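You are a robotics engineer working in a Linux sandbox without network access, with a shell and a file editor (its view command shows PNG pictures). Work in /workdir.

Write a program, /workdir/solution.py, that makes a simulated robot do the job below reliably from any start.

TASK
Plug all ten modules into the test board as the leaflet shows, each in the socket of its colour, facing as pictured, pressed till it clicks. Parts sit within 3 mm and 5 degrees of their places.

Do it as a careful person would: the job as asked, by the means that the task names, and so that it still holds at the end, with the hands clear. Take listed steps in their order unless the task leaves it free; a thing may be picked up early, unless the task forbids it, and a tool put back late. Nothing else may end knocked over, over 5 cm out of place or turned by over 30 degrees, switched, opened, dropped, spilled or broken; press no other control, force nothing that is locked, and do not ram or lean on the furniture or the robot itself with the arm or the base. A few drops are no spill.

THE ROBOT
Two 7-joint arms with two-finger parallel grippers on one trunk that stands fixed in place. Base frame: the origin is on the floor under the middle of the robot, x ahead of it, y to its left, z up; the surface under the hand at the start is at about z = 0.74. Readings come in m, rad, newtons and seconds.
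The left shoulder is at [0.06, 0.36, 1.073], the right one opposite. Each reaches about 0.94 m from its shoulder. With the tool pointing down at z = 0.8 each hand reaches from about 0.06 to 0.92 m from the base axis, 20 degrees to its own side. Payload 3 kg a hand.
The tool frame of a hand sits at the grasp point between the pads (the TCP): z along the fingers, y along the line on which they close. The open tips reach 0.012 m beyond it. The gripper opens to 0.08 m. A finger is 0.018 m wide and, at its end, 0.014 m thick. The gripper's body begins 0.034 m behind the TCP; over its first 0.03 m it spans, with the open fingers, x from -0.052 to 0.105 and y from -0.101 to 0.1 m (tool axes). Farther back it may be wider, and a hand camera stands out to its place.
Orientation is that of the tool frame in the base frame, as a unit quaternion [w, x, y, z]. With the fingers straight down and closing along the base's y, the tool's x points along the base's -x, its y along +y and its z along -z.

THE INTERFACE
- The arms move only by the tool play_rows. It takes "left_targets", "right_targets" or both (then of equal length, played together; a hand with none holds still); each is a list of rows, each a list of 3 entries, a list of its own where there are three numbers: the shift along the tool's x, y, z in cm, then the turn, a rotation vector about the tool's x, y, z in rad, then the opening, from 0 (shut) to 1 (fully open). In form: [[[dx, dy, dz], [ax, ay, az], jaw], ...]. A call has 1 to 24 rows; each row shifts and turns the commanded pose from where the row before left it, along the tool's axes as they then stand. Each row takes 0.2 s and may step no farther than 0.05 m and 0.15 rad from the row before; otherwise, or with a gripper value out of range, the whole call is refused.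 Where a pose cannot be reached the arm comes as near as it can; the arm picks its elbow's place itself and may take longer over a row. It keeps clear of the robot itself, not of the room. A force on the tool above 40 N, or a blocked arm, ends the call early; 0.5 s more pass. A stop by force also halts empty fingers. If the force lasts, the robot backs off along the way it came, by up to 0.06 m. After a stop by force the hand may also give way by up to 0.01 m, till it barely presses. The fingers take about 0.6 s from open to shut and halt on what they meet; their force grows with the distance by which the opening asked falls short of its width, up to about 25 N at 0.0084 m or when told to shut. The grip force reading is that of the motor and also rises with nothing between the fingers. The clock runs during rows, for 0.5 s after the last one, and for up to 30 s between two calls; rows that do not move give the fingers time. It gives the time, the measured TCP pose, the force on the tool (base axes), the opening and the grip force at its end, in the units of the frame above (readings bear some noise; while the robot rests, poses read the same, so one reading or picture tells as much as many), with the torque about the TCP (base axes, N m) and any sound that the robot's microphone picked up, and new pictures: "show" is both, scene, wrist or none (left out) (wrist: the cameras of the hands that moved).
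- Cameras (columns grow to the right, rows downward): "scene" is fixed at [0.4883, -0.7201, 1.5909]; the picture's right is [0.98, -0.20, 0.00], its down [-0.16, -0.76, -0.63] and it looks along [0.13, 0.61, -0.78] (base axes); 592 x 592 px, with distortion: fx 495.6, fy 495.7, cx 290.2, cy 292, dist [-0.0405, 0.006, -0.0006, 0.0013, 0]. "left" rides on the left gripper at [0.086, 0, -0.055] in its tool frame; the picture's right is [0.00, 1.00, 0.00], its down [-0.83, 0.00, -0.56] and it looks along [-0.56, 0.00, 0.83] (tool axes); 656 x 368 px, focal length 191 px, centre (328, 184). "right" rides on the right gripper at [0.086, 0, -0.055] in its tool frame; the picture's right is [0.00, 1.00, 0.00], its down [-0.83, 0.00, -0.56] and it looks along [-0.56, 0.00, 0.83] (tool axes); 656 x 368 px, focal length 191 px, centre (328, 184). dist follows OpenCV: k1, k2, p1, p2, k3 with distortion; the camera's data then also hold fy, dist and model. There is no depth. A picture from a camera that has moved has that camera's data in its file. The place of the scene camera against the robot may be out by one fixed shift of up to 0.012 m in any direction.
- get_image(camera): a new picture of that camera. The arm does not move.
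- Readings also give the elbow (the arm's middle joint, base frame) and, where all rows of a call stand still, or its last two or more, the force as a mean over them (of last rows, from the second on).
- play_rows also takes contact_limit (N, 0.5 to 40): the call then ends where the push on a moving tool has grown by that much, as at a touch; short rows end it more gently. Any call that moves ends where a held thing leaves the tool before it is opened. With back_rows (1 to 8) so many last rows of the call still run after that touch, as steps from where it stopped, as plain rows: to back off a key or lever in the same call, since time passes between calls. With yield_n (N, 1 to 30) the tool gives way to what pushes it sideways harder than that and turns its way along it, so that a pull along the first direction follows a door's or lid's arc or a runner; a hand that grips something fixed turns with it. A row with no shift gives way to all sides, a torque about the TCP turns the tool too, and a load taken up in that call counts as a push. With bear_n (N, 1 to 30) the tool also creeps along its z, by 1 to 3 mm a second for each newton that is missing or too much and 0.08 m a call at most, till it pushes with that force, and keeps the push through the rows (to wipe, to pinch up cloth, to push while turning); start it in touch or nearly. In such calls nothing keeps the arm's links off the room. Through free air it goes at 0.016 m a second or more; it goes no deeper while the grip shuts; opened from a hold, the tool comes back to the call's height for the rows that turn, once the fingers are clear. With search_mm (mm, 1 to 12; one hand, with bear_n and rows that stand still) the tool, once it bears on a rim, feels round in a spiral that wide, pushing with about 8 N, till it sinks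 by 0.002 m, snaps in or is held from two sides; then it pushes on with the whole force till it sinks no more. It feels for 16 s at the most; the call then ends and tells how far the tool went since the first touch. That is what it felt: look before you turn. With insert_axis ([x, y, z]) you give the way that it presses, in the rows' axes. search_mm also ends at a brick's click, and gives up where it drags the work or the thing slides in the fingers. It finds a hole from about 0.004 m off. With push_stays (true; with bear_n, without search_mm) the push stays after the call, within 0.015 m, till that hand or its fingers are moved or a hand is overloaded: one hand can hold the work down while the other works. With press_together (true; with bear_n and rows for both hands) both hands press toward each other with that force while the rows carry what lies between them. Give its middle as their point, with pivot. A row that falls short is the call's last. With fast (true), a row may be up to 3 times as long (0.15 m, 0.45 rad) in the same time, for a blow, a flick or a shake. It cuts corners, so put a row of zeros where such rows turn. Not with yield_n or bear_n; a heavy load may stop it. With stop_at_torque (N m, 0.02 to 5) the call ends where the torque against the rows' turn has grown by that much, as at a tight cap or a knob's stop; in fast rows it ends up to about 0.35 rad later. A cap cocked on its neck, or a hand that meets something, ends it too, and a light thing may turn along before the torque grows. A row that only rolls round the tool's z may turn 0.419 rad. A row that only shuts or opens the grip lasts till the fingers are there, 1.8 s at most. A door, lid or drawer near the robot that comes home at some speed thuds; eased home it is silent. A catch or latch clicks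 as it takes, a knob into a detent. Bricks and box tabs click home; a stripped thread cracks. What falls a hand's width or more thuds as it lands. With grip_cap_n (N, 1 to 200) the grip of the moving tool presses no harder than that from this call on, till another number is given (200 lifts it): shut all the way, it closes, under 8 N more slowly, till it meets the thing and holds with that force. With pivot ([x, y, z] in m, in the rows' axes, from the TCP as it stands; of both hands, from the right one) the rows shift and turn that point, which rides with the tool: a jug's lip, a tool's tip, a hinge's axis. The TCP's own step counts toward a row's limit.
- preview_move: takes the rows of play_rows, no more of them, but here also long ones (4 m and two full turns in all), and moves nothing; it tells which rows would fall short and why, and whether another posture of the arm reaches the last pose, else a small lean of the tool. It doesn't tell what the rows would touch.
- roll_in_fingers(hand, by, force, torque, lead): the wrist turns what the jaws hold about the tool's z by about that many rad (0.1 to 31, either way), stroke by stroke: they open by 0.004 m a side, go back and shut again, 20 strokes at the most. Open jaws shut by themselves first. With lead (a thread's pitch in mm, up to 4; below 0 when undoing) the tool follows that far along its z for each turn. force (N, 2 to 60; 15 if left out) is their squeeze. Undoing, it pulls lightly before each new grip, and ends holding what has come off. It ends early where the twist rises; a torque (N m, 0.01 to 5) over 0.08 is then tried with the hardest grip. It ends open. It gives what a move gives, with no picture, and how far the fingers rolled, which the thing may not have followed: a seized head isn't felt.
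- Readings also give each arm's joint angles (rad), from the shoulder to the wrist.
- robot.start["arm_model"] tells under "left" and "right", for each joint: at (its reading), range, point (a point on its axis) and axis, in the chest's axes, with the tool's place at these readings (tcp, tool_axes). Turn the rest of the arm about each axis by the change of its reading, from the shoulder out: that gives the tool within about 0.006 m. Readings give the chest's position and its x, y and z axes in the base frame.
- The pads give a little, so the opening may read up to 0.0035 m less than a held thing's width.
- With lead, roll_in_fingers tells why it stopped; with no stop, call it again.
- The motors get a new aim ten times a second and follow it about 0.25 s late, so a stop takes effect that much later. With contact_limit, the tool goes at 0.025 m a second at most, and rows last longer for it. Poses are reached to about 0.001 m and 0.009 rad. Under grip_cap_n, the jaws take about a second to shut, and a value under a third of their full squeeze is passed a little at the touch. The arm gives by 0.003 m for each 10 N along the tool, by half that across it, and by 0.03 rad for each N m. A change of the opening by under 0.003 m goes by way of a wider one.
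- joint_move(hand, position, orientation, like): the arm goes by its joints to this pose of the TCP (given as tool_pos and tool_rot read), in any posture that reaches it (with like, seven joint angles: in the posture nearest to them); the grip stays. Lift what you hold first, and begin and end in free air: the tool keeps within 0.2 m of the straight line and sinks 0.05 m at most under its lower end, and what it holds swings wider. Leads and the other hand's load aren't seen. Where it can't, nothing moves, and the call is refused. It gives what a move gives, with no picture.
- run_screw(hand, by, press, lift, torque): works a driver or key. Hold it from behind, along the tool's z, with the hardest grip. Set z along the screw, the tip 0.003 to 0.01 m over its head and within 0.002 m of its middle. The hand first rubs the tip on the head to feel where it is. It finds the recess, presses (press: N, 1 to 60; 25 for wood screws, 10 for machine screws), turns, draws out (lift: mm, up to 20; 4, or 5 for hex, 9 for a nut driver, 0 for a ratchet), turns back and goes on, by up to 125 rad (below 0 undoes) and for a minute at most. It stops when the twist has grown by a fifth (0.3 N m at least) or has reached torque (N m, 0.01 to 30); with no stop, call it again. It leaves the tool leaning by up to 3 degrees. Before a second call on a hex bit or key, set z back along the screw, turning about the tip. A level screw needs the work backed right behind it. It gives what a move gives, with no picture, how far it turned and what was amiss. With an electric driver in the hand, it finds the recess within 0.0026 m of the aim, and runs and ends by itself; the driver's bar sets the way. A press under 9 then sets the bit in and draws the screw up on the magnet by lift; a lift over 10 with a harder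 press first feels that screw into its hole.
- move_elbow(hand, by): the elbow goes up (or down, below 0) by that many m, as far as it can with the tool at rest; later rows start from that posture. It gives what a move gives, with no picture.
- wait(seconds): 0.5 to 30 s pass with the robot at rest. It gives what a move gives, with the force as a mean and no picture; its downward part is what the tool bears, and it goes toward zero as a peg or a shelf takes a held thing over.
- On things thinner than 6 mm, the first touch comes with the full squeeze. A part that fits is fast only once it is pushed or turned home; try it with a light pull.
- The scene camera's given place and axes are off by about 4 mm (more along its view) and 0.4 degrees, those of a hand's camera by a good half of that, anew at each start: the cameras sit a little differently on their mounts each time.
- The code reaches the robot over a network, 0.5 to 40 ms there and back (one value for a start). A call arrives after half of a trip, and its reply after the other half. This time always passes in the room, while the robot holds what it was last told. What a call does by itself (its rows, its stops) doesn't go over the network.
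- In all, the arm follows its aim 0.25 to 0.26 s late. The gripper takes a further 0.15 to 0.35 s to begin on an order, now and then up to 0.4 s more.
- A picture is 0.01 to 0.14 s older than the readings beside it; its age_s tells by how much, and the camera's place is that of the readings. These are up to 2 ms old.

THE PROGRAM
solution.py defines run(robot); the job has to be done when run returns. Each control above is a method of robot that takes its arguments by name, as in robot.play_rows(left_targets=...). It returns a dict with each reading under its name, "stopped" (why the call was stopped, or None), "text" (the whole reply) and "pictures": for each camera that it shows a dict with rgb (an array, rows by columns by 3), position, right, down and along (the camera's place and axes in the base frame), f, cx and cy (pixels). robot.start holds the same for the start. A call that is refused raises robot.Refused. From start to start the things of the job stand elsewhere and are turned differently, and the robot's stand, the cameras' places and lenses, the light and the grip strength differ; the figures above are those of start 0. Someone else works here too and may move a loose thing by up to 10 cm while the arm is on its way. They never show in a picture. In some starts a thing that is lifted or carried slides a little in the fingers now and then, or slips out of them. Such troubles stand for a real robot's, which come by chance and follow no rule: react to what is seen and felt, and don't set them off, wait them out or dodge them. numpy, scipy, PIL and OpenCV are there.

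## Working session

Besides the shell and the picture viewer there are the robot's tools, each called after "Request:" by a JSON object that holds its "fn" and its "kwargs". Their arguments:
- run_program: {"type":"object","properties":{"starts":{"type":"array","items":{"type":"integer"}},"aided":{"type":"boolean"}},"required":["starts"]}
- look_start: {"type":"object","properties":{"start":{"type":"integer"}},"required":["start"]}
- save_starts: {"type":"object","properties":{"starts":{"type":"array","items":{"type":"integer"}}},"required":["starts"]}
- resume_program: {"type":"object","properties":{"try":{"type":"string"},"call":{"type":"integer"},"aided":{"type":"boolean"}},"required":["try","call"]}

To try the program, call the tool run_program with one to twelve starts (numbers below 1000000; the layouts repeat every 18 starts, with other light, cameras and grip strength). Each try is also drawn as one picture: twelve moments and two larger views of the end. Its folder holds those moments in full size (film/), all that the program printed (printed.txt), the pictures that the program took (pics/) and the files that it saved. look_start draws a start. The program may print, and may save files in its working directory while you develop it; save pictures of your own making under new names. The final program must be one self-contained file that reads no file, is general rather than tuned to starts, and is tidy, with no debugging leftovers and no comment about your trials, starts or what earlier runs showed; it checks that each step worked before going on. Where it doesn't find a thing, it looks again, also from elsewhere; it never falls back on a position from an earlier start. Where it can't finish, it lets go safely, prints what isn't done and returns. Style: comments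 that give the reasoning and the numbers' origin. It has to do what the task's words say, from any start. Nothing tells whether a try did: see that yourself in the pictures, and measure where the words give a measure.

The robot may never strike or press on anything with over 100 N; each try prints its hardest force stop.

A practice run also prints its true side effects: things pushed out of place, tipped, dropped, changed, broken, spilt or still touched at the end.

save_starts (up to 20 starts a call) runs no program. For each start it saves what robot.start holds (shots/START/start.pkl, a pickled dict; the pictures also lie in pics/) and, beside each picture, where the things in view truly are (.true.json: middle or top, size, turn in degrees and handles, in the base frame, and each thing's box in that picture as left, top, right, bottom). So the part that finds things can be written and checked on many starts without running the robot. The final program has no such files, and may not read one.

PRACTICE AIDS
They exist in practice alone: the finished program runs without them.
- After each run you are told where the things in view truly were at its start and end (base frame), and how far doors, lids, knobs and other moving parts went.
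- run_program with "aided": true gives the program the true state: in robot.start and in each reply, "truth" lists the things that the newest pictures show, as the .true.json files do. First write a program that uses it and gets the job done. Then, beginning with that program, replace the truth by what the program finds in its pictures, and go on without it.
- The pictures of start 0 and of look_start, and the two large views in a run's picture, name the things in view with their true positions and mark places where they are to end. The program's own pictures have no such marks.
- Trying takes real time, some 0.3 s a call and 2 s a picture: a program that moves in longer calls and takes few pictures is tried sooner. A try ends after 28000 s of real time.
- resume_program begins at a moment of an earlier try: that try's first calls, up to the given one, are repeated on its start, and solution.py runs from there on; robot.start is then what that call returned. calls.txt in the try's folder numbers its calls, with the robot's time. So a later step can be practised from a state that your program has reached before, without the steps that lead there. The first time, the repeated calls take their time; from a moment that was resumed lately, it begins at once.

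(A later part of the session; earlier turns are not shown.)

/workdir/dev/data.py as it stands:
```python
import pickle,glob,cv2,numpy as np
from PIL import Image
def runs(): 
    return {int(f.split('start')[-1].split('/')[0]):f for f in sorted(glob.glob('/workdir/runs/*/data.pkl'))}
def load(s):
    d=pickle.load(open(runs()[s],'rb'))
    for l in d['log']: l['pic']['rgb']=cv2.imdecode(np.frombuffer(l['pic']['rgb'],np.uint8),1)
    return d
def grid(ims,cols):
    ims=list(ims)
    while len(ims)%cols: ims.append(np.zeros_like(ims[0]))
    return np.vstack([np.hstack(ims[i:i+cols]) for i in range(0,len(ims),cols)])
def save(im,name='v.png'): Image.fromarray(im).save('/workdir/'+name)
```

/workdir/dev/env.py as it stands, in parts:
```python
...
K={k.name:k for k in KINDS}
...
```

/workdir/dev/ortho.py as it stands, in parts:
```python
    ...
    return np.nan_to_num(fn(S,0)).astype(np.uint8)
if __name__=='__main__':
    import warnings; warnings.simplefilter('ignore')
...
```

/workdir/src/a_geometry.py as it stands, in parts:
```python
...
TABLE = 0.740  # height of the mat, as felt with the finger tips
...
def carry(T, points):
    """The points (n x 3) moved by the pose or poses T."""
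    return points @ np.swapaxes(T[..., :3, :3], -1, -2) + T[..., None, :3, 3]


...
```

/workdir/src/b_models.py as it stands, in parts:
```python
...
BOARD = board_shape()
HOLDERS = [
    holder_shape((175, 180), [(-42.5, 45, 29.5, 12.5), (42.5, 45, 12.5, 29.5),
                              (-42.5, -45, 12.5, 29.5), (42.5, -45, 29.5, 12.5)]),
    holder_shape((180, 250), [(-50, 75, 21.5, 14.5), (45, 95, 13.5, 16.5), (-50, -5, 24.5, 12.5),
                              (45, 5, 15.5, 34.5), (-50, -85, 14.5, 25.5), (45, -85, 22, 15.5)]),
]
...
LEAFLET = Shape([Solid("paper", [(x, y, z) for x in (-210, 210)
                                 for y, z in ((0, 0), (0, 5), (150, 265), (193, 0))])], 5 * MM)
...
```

```bash
cd /workdir; cat src/d_hand.py; cat dev/env.py; cat dev/tfix.py
```

```text
# ---------------------------------------------------------------------- arms

DOWN = np.diag([-1.0, 1.0, -1.0])  # the tool pointing down, its camera on the robot's side
OPEN = 80  # mm
CRUISE = TABLE + 70 * MM  # plugged modules stand 53 mm high


class Setback(Exception):
    """A step did not go as planned; look again and plan anew."""


def attitude(yaw, lean=(0, 0, 0)):
    return turn(lean) @ turn(np.multiply.outer(yaw, Z)) @ DOWN


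def lean_of(T):
    """The level rotation vector that tips the tool from straight down to how it points."""
    return unit(np.cross(-Z, T[..., :3, 2])) * np.arccos(np.clip(-T[..., 2, 2], -1, 1))[..., None]


def near_angle(angle, to):
    return (angle - to + np.pi) % (2 * np.pi) - np.pi + to


def raised(T, by):
    return pose(T[..., :3, 3] + np.multiply.outer(by, Z), T[..., :3, :3])


def glide(stations):
    """Poses through stations (place, lean, yaw), easing at each, within the limits of a row."""
    steps = []
    for a, b in zip(stations, stations[1:]):
        d = b - a
        size = max(np.linalg.norm(d[:3]) / 0.047, (np.linalg.norm(d[3:6]) + abs(d[6])) / 0.14)
        t = np.linspace(0, 1, int(1.5 * size + 1.999) if size < 1e-3 else int(1.5 * size) + 2)[1:]
        steps += list(a + np.outer(t * t * (3 - 2 * t), d))
    steps = np.array(steps or stations[-1:])
    return pose(steps[:, :3], attitude(steps[:, 6], steps[:, 3:6]))


class Hand:
    """One arm with its gripper and camera."""

    def __init__(self, robot, side):
        self.robot, self.side, self.reply = robot, side, robot.start
        self.sign = 1 if side == "left" else -1
        model = robot.start["arm_model"][side]
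        self.shoulder = np.add(robot.start["chest position"], model["point"][0])
        self.mid_roll = np.mean(model["range"][6])
        self.mount = np.eye(4)  # how the camera really sits, in its nominal frame
        self.opening = OPEN
        self.width = None  # of what it holds
        self.home = pose((0.44, 0.42 * self.sign, 1.04), DOWN)

    def read(self, name):
        return np.array(self.reply[f"{self.side}_{name}"])

    @property
    def pose(self):
        rotation = Rotation.from_quat(np.roll(self.read("tool_rot"), -1))
        return pose(self.read("tool_pos"), rotation.as_matrix())

    def reach(self, T):
        """The arm's spare length at these poses, and about how its last joint would stand.

        From the arm model: the wrist lies 207 mm up the tool and 88 mm to the side of it, and
        at most 719 mm from the shoulder.
        """
        x, z = T[..., :3, 0], T[..., :3, 2]
        back = self.shoulder - (T[..., :3, 3] - 0.207 * z)
        side = unit(back - z * (back * z).sum(-1, keepdims=True))
        roll = self.sign * np.arctan2((np.cross(x, side) * z).sum(-1), (x * side).sum(-1))
        return 0.719 - np.linalg.norm(back - 0.088 * side, axis=-1), near_angle(roll, self.mid_roll)

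    def strain(self, T):
        """Zero for easy poses, one at the arm's limits, infinite beyond them."""
        spare, roll = self.reach(T)
        twist = abs(roll - self.mid_roll)
        strain = np.clip(1 - spare / 0.04, 0, None) + np.clip((twist - 2.2) / 0.6, 0, None)
        return np.where((spare < 0) | (twist > 2.8), np.inf, strain)

    def station(self, T, roll=None):
        """A pose as place, lean and yaw, with the yaw wound the way that the wrist can turn."""
        lean = lean_of(T)
        flat = turn(-lean) @ T[:3, :3] @ DOWN
        out = T[:3, 3] - 0.207 * T[:3, 2] - self.shoulder
        wound = np.arctan2(out[1], out[0]) + self.sign * (self.reach(T)[1] if roll is None else roll)
        return np.r_[T[:3, 3], lean, near_angle(np.arctan2(flat[1, 0], flat[0, 0]), wound)]

    def here(self):
        return self.station(self.pose, self.read("joint angles")[6])

    def rows(self, poses):
        poses = np.concatenate([[self.pose], poses])
        return [[(step[:3, 3] * 100).tolist(), turn_vector(step[:3, :3]).tolist(), self.opening / OPEN]
                for step in inverse(poses[:-1]) @ poses[1:]]

    def play(self, poses=(), rest=2, **options):
        """Runs through the poses, then rests for some rows. Tells why it stopped, if it did."""
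        rows = self.rows(poses) if len(poses) else []
        rows += [[[0, 0, 0], [0, 0, 0], self.opening / OPEN]] * rest
        while rows:
            part, rows = rows[:24], rows[24:]
            self.reply = self.robot.play_rows(**{self.side + "_targets": part}, **options)
            if self.width and self.read("gripper_width") < self.width / 2:
                raise Setback("the module has left the fingers")
            if self.reply["stopped"]:
                return self.reply["stopped"]

    def line(self, goal):
        start = self.here()
        end = self.station(goal)
        end[6] = near_angle(end[6], start[6])
        return glide([start, end])

    def settle(self, goal):
        """The arm stops up to 2 mm beside its aim; a small further move takes most of that out."""
        for _ in range(3):
            error = inverse(self.pose) @ goal
            shift, angle = np.linalg.norm(error[:3, 3]), np.linalg.norm(turn_vector(error[:3, :3]))
            if shift < 0.6 * MM and angle < 0.45 * DEG:
                return
            if shift > 15 * MM or angle > 6 * DEG or self.play(self.line(goal), rest=3):
                raise Setback("the arm did not get to its place")

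    def can_play(self, poses):
        picked = poses[np.unique(np.linspace(0, len(poses) - 1, 24).round().astype(int))]
        reply = self.robot.preview_move(**{self.side + "_targets": self.rows(picked)})
        return "every row is in reach" in reply["text"]
import glob,pickle,time,sys,types,os
os.environ.setdefault('OMP_NUM_THREADS','1'); os.environ.setdefault('OPENBLAS_NUM_THREADS','1')
from data import *
cv2.setNumThreads(1)
open('/tmp/sol_%d.py'%os.getpid(),'w').write(''.join(open(f).read() for f in sorted(glob.glob('/workdir/src/*.py'))))
exec(compile(open('/tmp/sol_%d.py'%os.getpid()).read(),'/tmp/sol_%d.py'%os.getpid(),'exec'))
np.set_printoptions(suppress=True,linewidth=200)
class FakeHand:
    def __init__(s,side): s.side=side; s.mount=np.eye(4); s.offset=np.zeros(3); s.balance=np.ones(3); s.w=0.08
    def read(s,n): return s.w
def overlay(v,things,T=None,half=None,n=300,gain=1.2):
    shape,T=things[0]
    uv=v.project(carry(T,shape.corners)); c=(uv.min(0)+uv.max(0))/2; h=half or np.ptp(uv,axis=0).max()/2*1.4
    k=n/(2*h); M=np.array([[k,0,n/2-k*c[0]],[0,k,n/2-k*c[1]]])
    im=(np.clip((cv2.warpAffine(v.rgb,M,(n,n),flags=cv2.INTER_CUBIC)/255.)**0.7*gain,0,1)*255).astype(np.uint8)
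    for shape,T in things:
        i=shape.outline((inverse(T)@v.pose)[:3,3])
        for u in v.project(carry(T,shape.points[i]))@M[:,:2].T+M[:,2]:
            x,y=int(round(u[0])),int(round(u[1]))
            if 0<=x<n and 0<=y<n: im[y:y+1,x:x+2]=(255,40,40)
    return im
def err(A,B):
    e=inverse(A)@B; return (e[:3,3]*1e3).round(1),np.degrees(turn_vector(e[:3,:3])).round(1)
K={k.name:k for k in KINDS}
def scene(s):
    d=load(s); F=pickle.load(open(f'/workdir/dev/cache/fix{s}.pkl','rb')); H={k:FakeHand(k) for k in('left','right')}
    for k,h in H.items(): vars(h).update(F['hands'][k])
    for l in d['log']: l['v']=View(H[l['side']],l['pic'])
    d['fix']=[(BOARD,F['board'])]+list(zip(HOLDERS,F['holders'])); d['leaf']=[(LEAFLET,F['leaf'])]; d['F']=F; d['H']=H
    d['mods']=[]
    for t in d['things']:
        if max(t['size'])>0.05: continue
        ks=[l for l in d['log'] if l['tag']==(t['name'],tuple(t['centre']))]
        ks=[l for l in ks if any(a['centre']==t['centre'] for a in l['truth'])]
        if len(ks)>=2: d['mods'].append((t,K[t['name'].split()[0]],[l['v'] for l in ks]))
    return d
def terr(t,kind,T):
    c=carry(T,np.array([[0,0,t['size'][2]/2]]))[0]-t['centre']; tilt=np.degrees(np.arccos(np.clip(T[2,2],-1,1)))
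    return c*1e3,np.degrees(near_angle(np.arctan2(T[1,0],T[0,0])-t['yaw']*DEG,0))*(abs(T[2,0])<0.9),tilt-t['tilt']
from env import *
out={}; ims=[]
for s in (map(int,sys.argv[1:]) if sys.argv[1:] else runs()):
    t0=time.time(); d=load(s); H={k:FakeHand(k) for k in('left','right')}
    for l in d['log']: l['v']=View(H[l['side']],l['pic'])
    sv=[l['v'] for l in d['log'] if l['tag']=='survey']
    for h in H.values(): h.balance=white_balance([v for v in sv if v.hand is h])
    S=[Sight(v) for v in sv]
    mat=find_mat(S); leaf=find_leaflet(S)
    free=mat&~in_rectangle(GRID,leaf,(-400,400),(0,400))
    green=from_above(S,[np.clip(x.odds('green')-np.maximum(x.odds('grey'),0),0,None) for x in S],0.016)
    B=find_plate(S,green*free,BOARD,BOARD.solids[1])
    S2=S+[Sight(l['v']) for l in d['log'] if l['tag']=='board']
    B=fit_edges(S2,BOARD,B,FLAT,(8,6,5,4,3,3,2,2,1.5,1.5),list(H.values()))
    leaf=fit_edges(S,LEAFLET,leaf,FLAT)
    grey=from_above(S,[x.odds('grey') for x in S],0.006)
    free&=~in_rectangle(GRID,B,(-122,122),(-82,82)); hs=[]
    for sh in HOLDERS[::-1]:
        T=find_plate(S,np.where(free,grey,-1),sh,sh.solids[0]); hs.append((sh,T)); w,dd=sh.corners.max(0)[:2]/MM; free&=~in_rectangle(GRID,T,(-w,w),(-dd,dd))
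    tt={t['name']:pose(t['centre'][:2]+[0.74],turn(Z*t['yaw']*DEG)) for t in d['things']}
    f=lambda A,B:(lambda e:f'{e[0][0]:5.1f} {e[0][1]:5.1f} {e[1][2]:6.1f}')(err(A,B))
    b=tt['green stock bin'][:3,3]; G=GRID[mat]
    print(s,'B',f(pose(b-[0.32,0.58,0],turn(-Z*np.pi/2)),B),'L',f(tt['leaflet']@pose((0,-0.0965,0)),leaf),'H',f(tt['module holder'],hs[0][1]),'|',f(tt['speed module holder'],hs[1][1]),'sup',[round(edge_support(S,*x),2).item() for x in [(BOARD,B),(LEAFLET,leaf)]+hs],'mat',(G.min(0)-B[:3,3])[:2].round(2),(G.max(0)-B[:3,3])[:2].round(2),(H['left'].offset*1e3).round(1),(H['right'].offset*1e3).round(1),round(time.time()-t0),flush=True)
    out[s]=dict(board=B,leaf=leaf,holders=[hs[1][1],hs[0][1]],mat=mat,hands={k:vars(h) for k,h in H.items()})
    pickle.dump(out[s],open(f'/workdir/dev/cache/fix{s}.pkl','wb'))
```

```bash
cd /workdir; cat dev/collect_main.py; cat dev/tmod.py dev/tspots.py dev/data.py; ls runs
```

```text
import pickle
def route(hand, goal):
    H=hand_shape(OPEN,OPEN).corners
    up=lambda T: raised(T, max(0, CRUISE-carry(T,H)[:,2].min()))
    a=hand.here(); b=hand.station(goal)
    a2=a.copy(); a2[:3]=up(hand.pose)[:3,3]; b2=b.copy(); b2[:3]=up(goal)[:3,3]
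    for pull in (0,0.06,0.12,0.2):
        via=[s-np.r_[min(pull,max(0,s[0]-0.55)),np.zeros(6)] for s in (a2,b2)] if pull else []
        P=glide([a,a2]+via+[b2,b])
        P=raised(P,np.maximum(0,TABLE+0.06-carry(P,H)[...,2].min(1)))
        if hand.reach(P)[0].min()>0 and safe(P).all(): break
    return P
LEAF=[None]
def safe(P):
    H=hand_shape(OPEN,OPEN).points[::5]
    return LEAFLET.gaps(carry(inverse(LEAF[0])@P,H)).min((-1,-2))>0.02
LOG=[]
def shoot(hand,goal,tag):
    st=hand.play(route(hand,goal),rest=3)
    r=dict(hand.reply); r.update(hand.robot.get_image(camera=hand.side)); p=dict(r['pictures'][hand.side]); rgb=p['rgb']; p['rgb']=cv2.imencode('.png',rgb)[1].tobytes()
    e=inverse(hand.pose)@goal; e=(np.linalg.norm(e[:3,3])*1e3,np.degrees(np.linalg.norm(turn_vector(e[:3,:3]))))
    if st or e[0]>17 or e[1]>3: print('!!',tag,hand.side,st,np.round(e,1),goal[:3,3].round(3),hand.read('joint angles'),np.round(hand.reach(goal),2))
    LOG.append(dict(tag=tag,side=hand.side,pic=p,pose=hand.pose,goal=goal,truth=r.get('truth'),joints=hand.read('joint angles'),t=r['t']))
    return r['pictures'][hand.side]
def viewpoint(hand,target,seen):
    leans=[(0,0,0)]+[(l*np.cos(a),l*np.sin(a),0) for l in (20*DEG,40*DEG) for a in np.arange(8)*np.pi/4]
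    R=np.concatenate([attitude(np.arange(24)*15*DEG,l) for l in leans])
    az,ze=[g.ravel() for g in np.meshgrid(np.arange(12)*30*DEG,np.radians([25,40,52]))]
    D=np.stack([np.sin(ze)*np.cos(az),np.sin(ze)*np.sin(az),np.cos(ze)],1)
    q=-D@(R@LENS[:3,:3])
    i,j=np.nonzero((q[...,2]>0.7)&(q[...,1]/q[...,2]<0.12)&(q[...,1]/q[...,2]>-0.65))
    R,D,q=R[i],D[j],q[i,j]
    T=pose(target+D*0.145-R@LENS[:3,3],R)
    low=carry(T,hand_shape(OPEN,OPEN).corners)[...,2].min(1)
    lift=np.maximum(0,TABLE+0.062-low)/D[:,2]
    T[:,:3,3]+=D*lift[:,None]
    spare,roll=hand.reach(T)
    cost=hand.strain(T)+0.15*abs(roll-hand.read('joint angles')[6])+0.6*np.linalg.norm(lean_of(T),axis=1)+(1-q[:,2])+lift*10+abs(D[:,2]-0.77)
    for s in seen: cost+=2*np.clip(D@s,0,1)**3
    for k in np.argsort(cost)[:3000]:
        if np.isfinite(cost[k]) and safe(T[k:k+1])[0] and not LEAFLET.hides(carry(inverse(LEAF[0]),target[None]),carry(inverse(LEAF[0]),(target+D[k]*0.145)[None])[0])[0]: return cost[k],T[k],D[k]
    return np.inf,None,None
def reset(h):
    j=h.read('joint angles')
    if abs(j[2])>0.4:
        try:
            h.reply=h.robot.joint_move(hand=h.side,position=h.home[:3,3].tolist(),orientation=[0,0,1,0],like=[0,0,0,2.4,0,0.8,0]); print('reset',j,h.read('joint angles'),h.reply['stopped'])
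        except h.robot.Refused as e: print('refused',j,e)
def run(robot):
    hands=[Hand(robot,s) for s in ('left','right')]
    LEAF[0]=pose((0.84,0,TABLE),turn(-Z*np.pi/2))
    pics=[]
    for h in hands: h.play(route(h,h.home))
    for h in hands:
        for x,y,yaw in ((0.42,0.40,0),(0.42,0.13,0),(0.71,0.13,0),(0.71,0.40,0),(0.87,0.40,180),(0.87,0.13,180),(0.6,0.27,180)):
            R=attitude(yaw*DEG); pics.append(shoot(h,pose(np.array([x,y*h.sign,TABLE+0.23])-R@LENS[:3,3],R),'survey'))
        h.play(route(h,h.home)); reset(h)
    th={}
    for l in LOG:
        t=l['truth']; t=t['things'] if isinstance(t,dict) else t
        for a in t: th[(a['name'],tuple(a['centre']))]=a
    for a in th.values():
        if a['name']=='leaflet':
            R=turn(Z*a['yaw']*DEG); 
            if R[0,1]<0: R=R@turn(Z*np.pi)
            LEAF[0]=pose(np.r_[a['centre'][:2],TABLE]-R[:,1]*0.0965,R)
    gx,gy=np.meshgrid(np.arange(0.4,0.85,0.004),np.arange(-0.5,0.5,0.004)); G=np.stack([gx,gy,gx*0+0.756],-1); n=gx*0; g=gx*0
    for p in pics:
        d=G-p['position']; z=d@p['along']; u=p['cx']+p['f']*(d@p['right'])/z; v=p['cy']+p['f']*(d@p['down'])/z
        ok=(z>0.05)&(u>0)&(u<655)&(v>0)&(v<236); c=cv2.remap(p['rgb'],u.astype(np.float32),v.astype(np.float32),cv2.INTER_LINEAR).astype(float)+5
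        n+=ok; g+=ok&(c[...,1]>1.3*c[...,0])&(c[...,1]>1.12*c[...,2])
    m=cv2.blur((g/np.maximum(n,1)),(34,50)); k=np.unravel_index(m.argmax(),m.shape); B=G[k]; print('board',B.round(3),len(th))
    for h in hands:
        for yaw,lean in ((0,0),(70,0),(-90,0),(-170,25)):
            R=attitude(yaw*DEG*h.sign)@turn(Y*lean*DEG)
            T=pose(B+Z*0.13+R[:,0]*[1,1,0]*(0.06-0.002*lean)-R@LENS[:3,3],R)
            while h.reach(T)[0]<0.02 or not safe(T[None])[0]: T[:3,3]+=0.01*unit(h.shoulder-T[:3,3])
            shoot(h,T,'board')
        for a in th.values():
            if max(a['size'])>0.05 or (a['centre'][1]>0)!=(h.sign>0): continue
            seen=[]
            for _ in range(3):
                c,T,D=viewpoint(h,np.array(a['centre']),seen)
                if T is None: print('no view',a); break
                seen.append(D); shoot(h,T,(a['name'],tuple(a['centre'])))
        h.play(route(h,h.home)); reset(h)
    pickle.dump(dict(log=LOG,things=list(th.values()),start={k:v for k,v in robot.start.items() if k!='pictures'}),open('data.pkl','wb'))
from env import *
for s in map(int,sys.argv[1:]):
    d=scene(s); out=[]
    for t,kind,vs in d['mods']:
        t0=time.time(); S=[Sight(v,d['fix'],d['leaf']) for v in vs]; near=np.array(t['centre'])+DICE.normal(size=3)*0.005; res={}
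        for k in KINDS:
            M=Matcher(k,S); T=M.search(near); tm=M.terms(T[None],True)[...,0]; res[k.name]=(tm[:,:2].sum(1).mean(),tm,T)
            if k is kind: T,sure=M.facing(T); T1=T; tm1=tm; ex=[round(M.dot_contrast(T@pose(rotation=turn(Z*i*np.pi/2))),3) for i in range(4)] if k.name=='beige' else ''
        c,y,tl=terr(t,kind,T1); o=sorted(res,key=lambda k:-res[k][0]); bad=np.linalg.norm(c)>2.5 or abs(y)>4 or abs(tl)>4 or o[0]!=kind.name
        print('!!' if bad else '  ',s,f'{kind.name:6} tilt {t["tilt"]:3} c {c.round(1)} y {y:.1f} t {tl:.1f} {"sure" if sure else "doubt"}',[(k,int(res[k][0])) for k in o[:2]],'col',(tm1[:,0]/tm1[:,2]).round(1),'sup',round(edge_support(S,kind.shape,T1),2),np.array(ex),round(time.time()-t0,1),flush=True)
        out.append((t,kind.name,T1[None],res))
    pickle.dump(out,open(f'cache/mod{s}.pkl','wb'))
from env import *
P=sorted({p for k in KINDS for p in k.paints}-{'pin','metal','stripe','gold'})
for s in map(int,sys.argv[1:]):
    d=scene(s); sv=[l for l in d['log'] if l['tag'] in('survey','board')]
    t0=time.time(); S=[Sight(l['v'],d['fix'],d['leaf']) for l in sv if l['tag']=='survey']
    C={tuple(a['centre']):a['name'][:4] for l in sv for a in l['truth'] if max(a['size'])<0.05}; names=list(C.values()); C=np.array(list(C))
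    reach=np.hypot(GRID[...,0]-0.06,abs(GRID[...,1])-0.36)<0.92
    sp=unexplained(S,P,ndimage.binary_erosion(d['F']['mat'],iterations=4)&reach&~in_rectangle(GRID,d['leaf'][0][1],(-220,220),(0,400)))
    D=np.linalg.norm(sp[:,None,:2]-C[:,:2],axis=2)*1e3
    print(s,len(sp),' '.join(f'{names[j]}{D[i,j]:.0f}' if D[i,j]<30 else f'[{sp[i,0]:.2f},{sp[i,1]:.2f}]' for i,j in enumerate(D.argmin(1)[:16])),'MISS',[(names[j],C[j].tolist()) for j in range(len(C)) if D[:,j].min()>30],round(time.time()-t0),flush=True)
import pickle,glob,cv2,numpy as np
from PIL import Image
def runs(): 
    return {int(f.split('start')[-1].split('/')[0]):f for f in sorted(glob.glob('/workdir/runs/*/data.pkl'))}
def load(s):
    d=pickle.load(open(runs()[s],'rb'))
    for l in d['log']: l['pic']['rgb']=cv2.imdecode(np.frombuffer(l['pic']['rgb'],np.uint8),1)
    return d
def grid(ims,cols):
    ims=list(ims)
    while len(ims)%cols: ims.append(np.zeros_like(ims[0]))
    return np.vstack([np.hstack(ims[i:i+cols]) for i in range(0,len(ims),cols)])
def save(im,name='v.png'): Image.fromarray(im).save('/workdir/'+name)
002_start1
004_start9
005_start11
006_start11
007_start11
008_start29
009_start29
010_start108
010_start109
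010_start124
011_start110
011_start111
011_start112
011_start113
011_start114
011_start115
011_start116
011_start117
012_start118
012_start119
012_start120
012_start121
012_start122
012_start123
012_start125
012_start126
012_start127
012_start133
012_start142
```

View /workdir/start0/pics/000_scene.png

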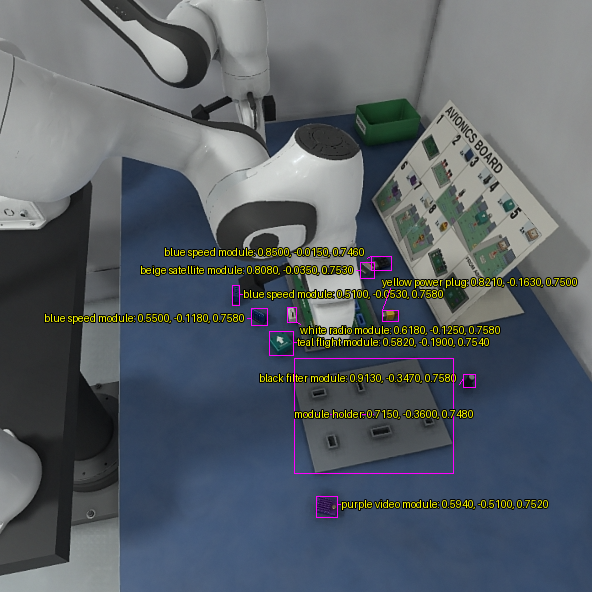

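```bash
cd /workdir/dev; cat > lay.py <<'EOF'
from env import *
done=set()
for s in sorted(runs()):
    if s%18 in done or not os.path.exists(f'cache/mod{s}.pkl'): continue
    done.add(s%18)
    F=pickle.load(open(f'cache/fix{s}.pkl','rb')); M=pickle.load(open(f'cache/mod{s}.pkl','rb'))
    out=[]
    for t,name,T,res in M:
        T=T[0]; k=K[name]; up=T[2,:3]; low=(carry(T,k.hull)[:,2].min()-TABLE)*1e3
        if up[2]<0.99 or low>2: out.append(f"{name}({T[0,3]:.2f},{T[1,3]:.2f}) up{up.round(2)} low{low:.0f}")
    print(s%18,s,len(M),'B',F['board'][:2,3].round(2),'leaf',F['leaf'][:2,3].round(2),round(np.degrees(np.arctan2(F['leaf'][1,0],F['leaf'][0,0]))),'|',' ; '.join(out))
EOF
python lay.py
```

```text
0 108 10 B [ 0.71 -0.09] leaf [ 0.91 -0.01] -87 | blue(0.83,-0.02) up[0.   1.   0.03] low-0 ; beige(0.80,-0.04) up[ 0. -1.  0.] low-0 ; yellow(0.80,-0.16) up[ 1.    0.   -0.01] low0
1 109 10 B [0.71 0.11] leaf [0.92 0.09] -87 | blue(0.63,0.16) up[ 0.11  0.99 -0.09] low1 ; teal(0.58,-0.20) up[ 0.01 -0.02  1.  ] low6
2 110 10 B [0.66 0.01] leaf [0.87 0.02] -90 | blue(0.43,0.16) up[0.01 1.   0.02] low1 ; blue(0.44,0.32) up[-0.   -0.03  1.  ] low6 ; beige(0.73,-0.29) up[ 0.01 -0.01  1.  ] low6 ; purple(0.67,-0.10) up[0.06 0.02 1.  ] low6 ; black(0.70,-0.20) up[-0. -0.  1.] low6 ; yellow(0.75,-0.40) up[-0.01  1.   -0.01] low0
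3 111 10 B [0.66 0.01] leaf [0.87 0.05] -92 | teal(0.68,-0.25) up[-0.01 -0.01  1.  ] low6 ; purple(0.58,-0.08) up[-0.74 -0.01  0.68] low-0 ; black(0.74,-0.07) up[ 1.   -0.03 -0.05] low-0 ; yellow(0.57,-0.28) up[ 0.01 -0.01  1.  ] low5
4 112 10 B [0.76 0.01] leaf [0.97 0.06] -96 | blue(0.76,0.38) up[ 0.   -0.01  1.  ] low5 ; blue(0.79,0.27) up[-0.   -0.03  1.  ] low5 ; teal(0.69,-0.41) up[-0.3  -0.35  0.89] low-1 ; yellow(0.86,-0.30) up[ 0.01 -0.    1.  ] low6
5 113 10 B [0.66 0.06] leaf [0.87 0.13] -86 | blue(0.68,0.41) up[-0. -0.  1.] low6 ; teal(0.60,-0.07) up[0.01 1.   0.  ] low-0
6 114 10 B [0.66 0.06] leaf [0.86 0.1 ] -87 | blue(0.55,0.29) up[-0.   -0.02  1.  ] low6 ; teal(0.67,-0.20) up[-0.01  0.47  0.88] low5 ; beige(0.64,-0.06) up[-0.    0.01  1.  ] low6 ; purple(0.73,-0.06) up[-0.01 -0.01  1.  ] low6
8 116 10 B [0.66 0.06] leaf [0.88 0.01] -91 | blue(0.66,0.34) up[ 0.   -0.02  1.  ] low6 ; teal(0.68,-0.21) up[ 0.01 -0.    1.  ] low6 ; beige(0.67,0.17) up[-0.01  0.61  0.79] low5 ; white(0.75,-0.28) up[-0.  0.  1.] low5 ; black(0.53,-0.20) up[-0. -0.  1.] low6 ; yellow(0.74,-0.11) up[-0.01  0.    1.  ] low6
9 117 10 B [0.71 0.06] leaf [0.92 0.04] -82 | black(0.72,-0.25) up[ 0.99 -0.06 -0.09] low6 ; yellow(0.77,-0.20) up[ 0.01 -0.    1.  ] low5
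10 118 9 B [ 0.71 -0.04] leaf [ 0.92 -0.02] -88 | blue(0.73,0.17) up[-0.   -0.01  1.  ] low6 ; beige(0.63,-0.08) up[-0.12  0.    0.99] low6 ; black(0.62,-0.14) up[-0.02 -1.   -0.01] low-1
11 119 10 B [0.66 0.11] leaf [0.85 0.22] -89 | blue(0.75,0.19) up[0.02 1.   0.03] low0 ; black(0.74,-0.22) up[-0.    0.01  1.  ] low6
12 120 10 B [ 0.66 -0.04] leaf [ 0.88 -0.08] -95 | blue(0.75,0.19) up[-0.   -0.01  1.  ] low6 ; purple(0.64,-0.17) up[-0.53 -0.19  0.82] low-1 ; black(0.67,-0.30) up[0. 0. 1.] low6
13 121 10 B [ 0.71 -0.09] leaf [ 0.94 -0.09] -91 | beige(0.73,-0.36) up[ 0.01 -0.01  1.  ] low6 ; black(0.78,-0.10) up[-0.02 -0.97 -0.24] low1 ; yellow(0.63,-0.08) up[-0.15 -0.04  0.99] low5
14 122 10 B [0.71 0.01] leaf [ 0.94 -0.06] -92 | blue(0.61,0.40) up[ 0.01 -0.02  1.  ] low6 ; black(0.64,-0.23) up[-0.01  0.01  1.  ] low6
15 123 10 B [ 0.66 -0.09] leaf [0.88 0.01] -83 | blue(0.67,0.05) up[-0.02  1.    0.03] low-0 ; blue(0.69,0.18) up[-0.   -0.02  1.  ] low6 ; teal(0.57,-0.16) up[-0.26  0.09  0.96] low-0 ; purple(0.72,-0.34) up[-0.01  0.    1.  ] low6 ; black(0.68,-0.30) up[-0.    0.01  1.  ] low8
16 124 10 B [0.66 0.01] leaf [0.89 0.07] -95 | blue(0.70,0.31) up[-0.   -0.01  1.  ] low6 ; purple(0.72,-0.13) up[-0.02 -0.01 -1.  ] low0 ; black(0.68,-0.35) up[-0. -0.  1.] low6
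17 125 10 B [0.66 0.06] leaf [0.87 0.05] -93 | blue(0.71,0.41) up[-0.   -0.03  1.  ] low6 ; teal(0.66,-0.17) up[-0.  0.  1.] low6 ; white(0.60,-0.05) up[0. 0. 1.] low5 ; black(0.75,-0.18) up[0. 0. 1.] low6
7 133 10 B [ 0.66 -0.09] leaf [ 0.89 -0.03] -86 | white(0.71,0.03) up[-0.04 -0.93 -0.36] low0 ; black(0.61,-0.40) up[ 0.   -0.01  1.  ] low6
```

```bash
cd /workdir/dev; cat > laypic.py <<'EOF'
from env import *
COL=dict(blue=(40,80,255),black=(0,0,0),teal=(0,180,170),beige=(220,190,140),purple=(160,40,200),white=(255,255,255),yellow=(255,220,0),red=(255,0,0),grey=(150,150,150),steel=(190,190,190),green=(60,150,70),pocket=(110,110,110),hole=(30,30,30),pin=(230,230,200),metal=(200,200,210),gold=(200,160,40),stripe=(200,200,200),paper=(240,240,240),hand=(255,120,120))
def top(things,c=(0.66,0),span=(0.62,1.1),k=600):
    im=np.full((int(span[0]*k),int(span[1]*k),3),(70,90,120),np.uint8); L=[]
    for sh,T in things:
        for so in sh.solids:
            P=carry(T,so.corners); L.append((P[:,2].max(),so.paint,P))
    for z,p,P in sorted(L,key=lambda a:a[0]):
        uv=np.c_[(c[1]-P[:,1]+span[1]/2)*k,(c[0]-P[:,0]+span[0]/2)*k]
        cv2.fillConvexPoly(im,cv2.convexHull(np.int32(uv*16)),COL[p],shift=4)
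    return im
def layout(s):
    F=pickle.load(open(f'/workdir/dev/cache/fix{s}.pkl','rb')); M=pickle.load(open(f'/workdir/dev/cache/mod{s}.pkl','rb'))
    return F,[(K[n],T[0]) for t,n,T,r in M]
def lays():
    L={}
    for s in sorted(runs()):
        if s%18 not in L and os.path.exists(f'/workdir/dev/cache/mod{s}.pkl'): L[s%18]=s
    return dict(sorted(L.items()))
if __name__=='__main__':
    ims=[]
    for l,s in lays().items():
        F,M=layout(s)
        im=top([(BOARD,F['board']),(LEAFLET,F['leaf'])]+list(zip(HOLDERS,F['holders']))+[(k.shape,T) for k,T in M],k=560)
        cv2.putText(im,str(l),(5,25),0,0.9,(255,255,0),2); im[-2:]=0; im[:,-2:]=0; ims.append(im)
    save(grid(ims,3))
EOF
python laypic.py
```

```text
(no output)
```

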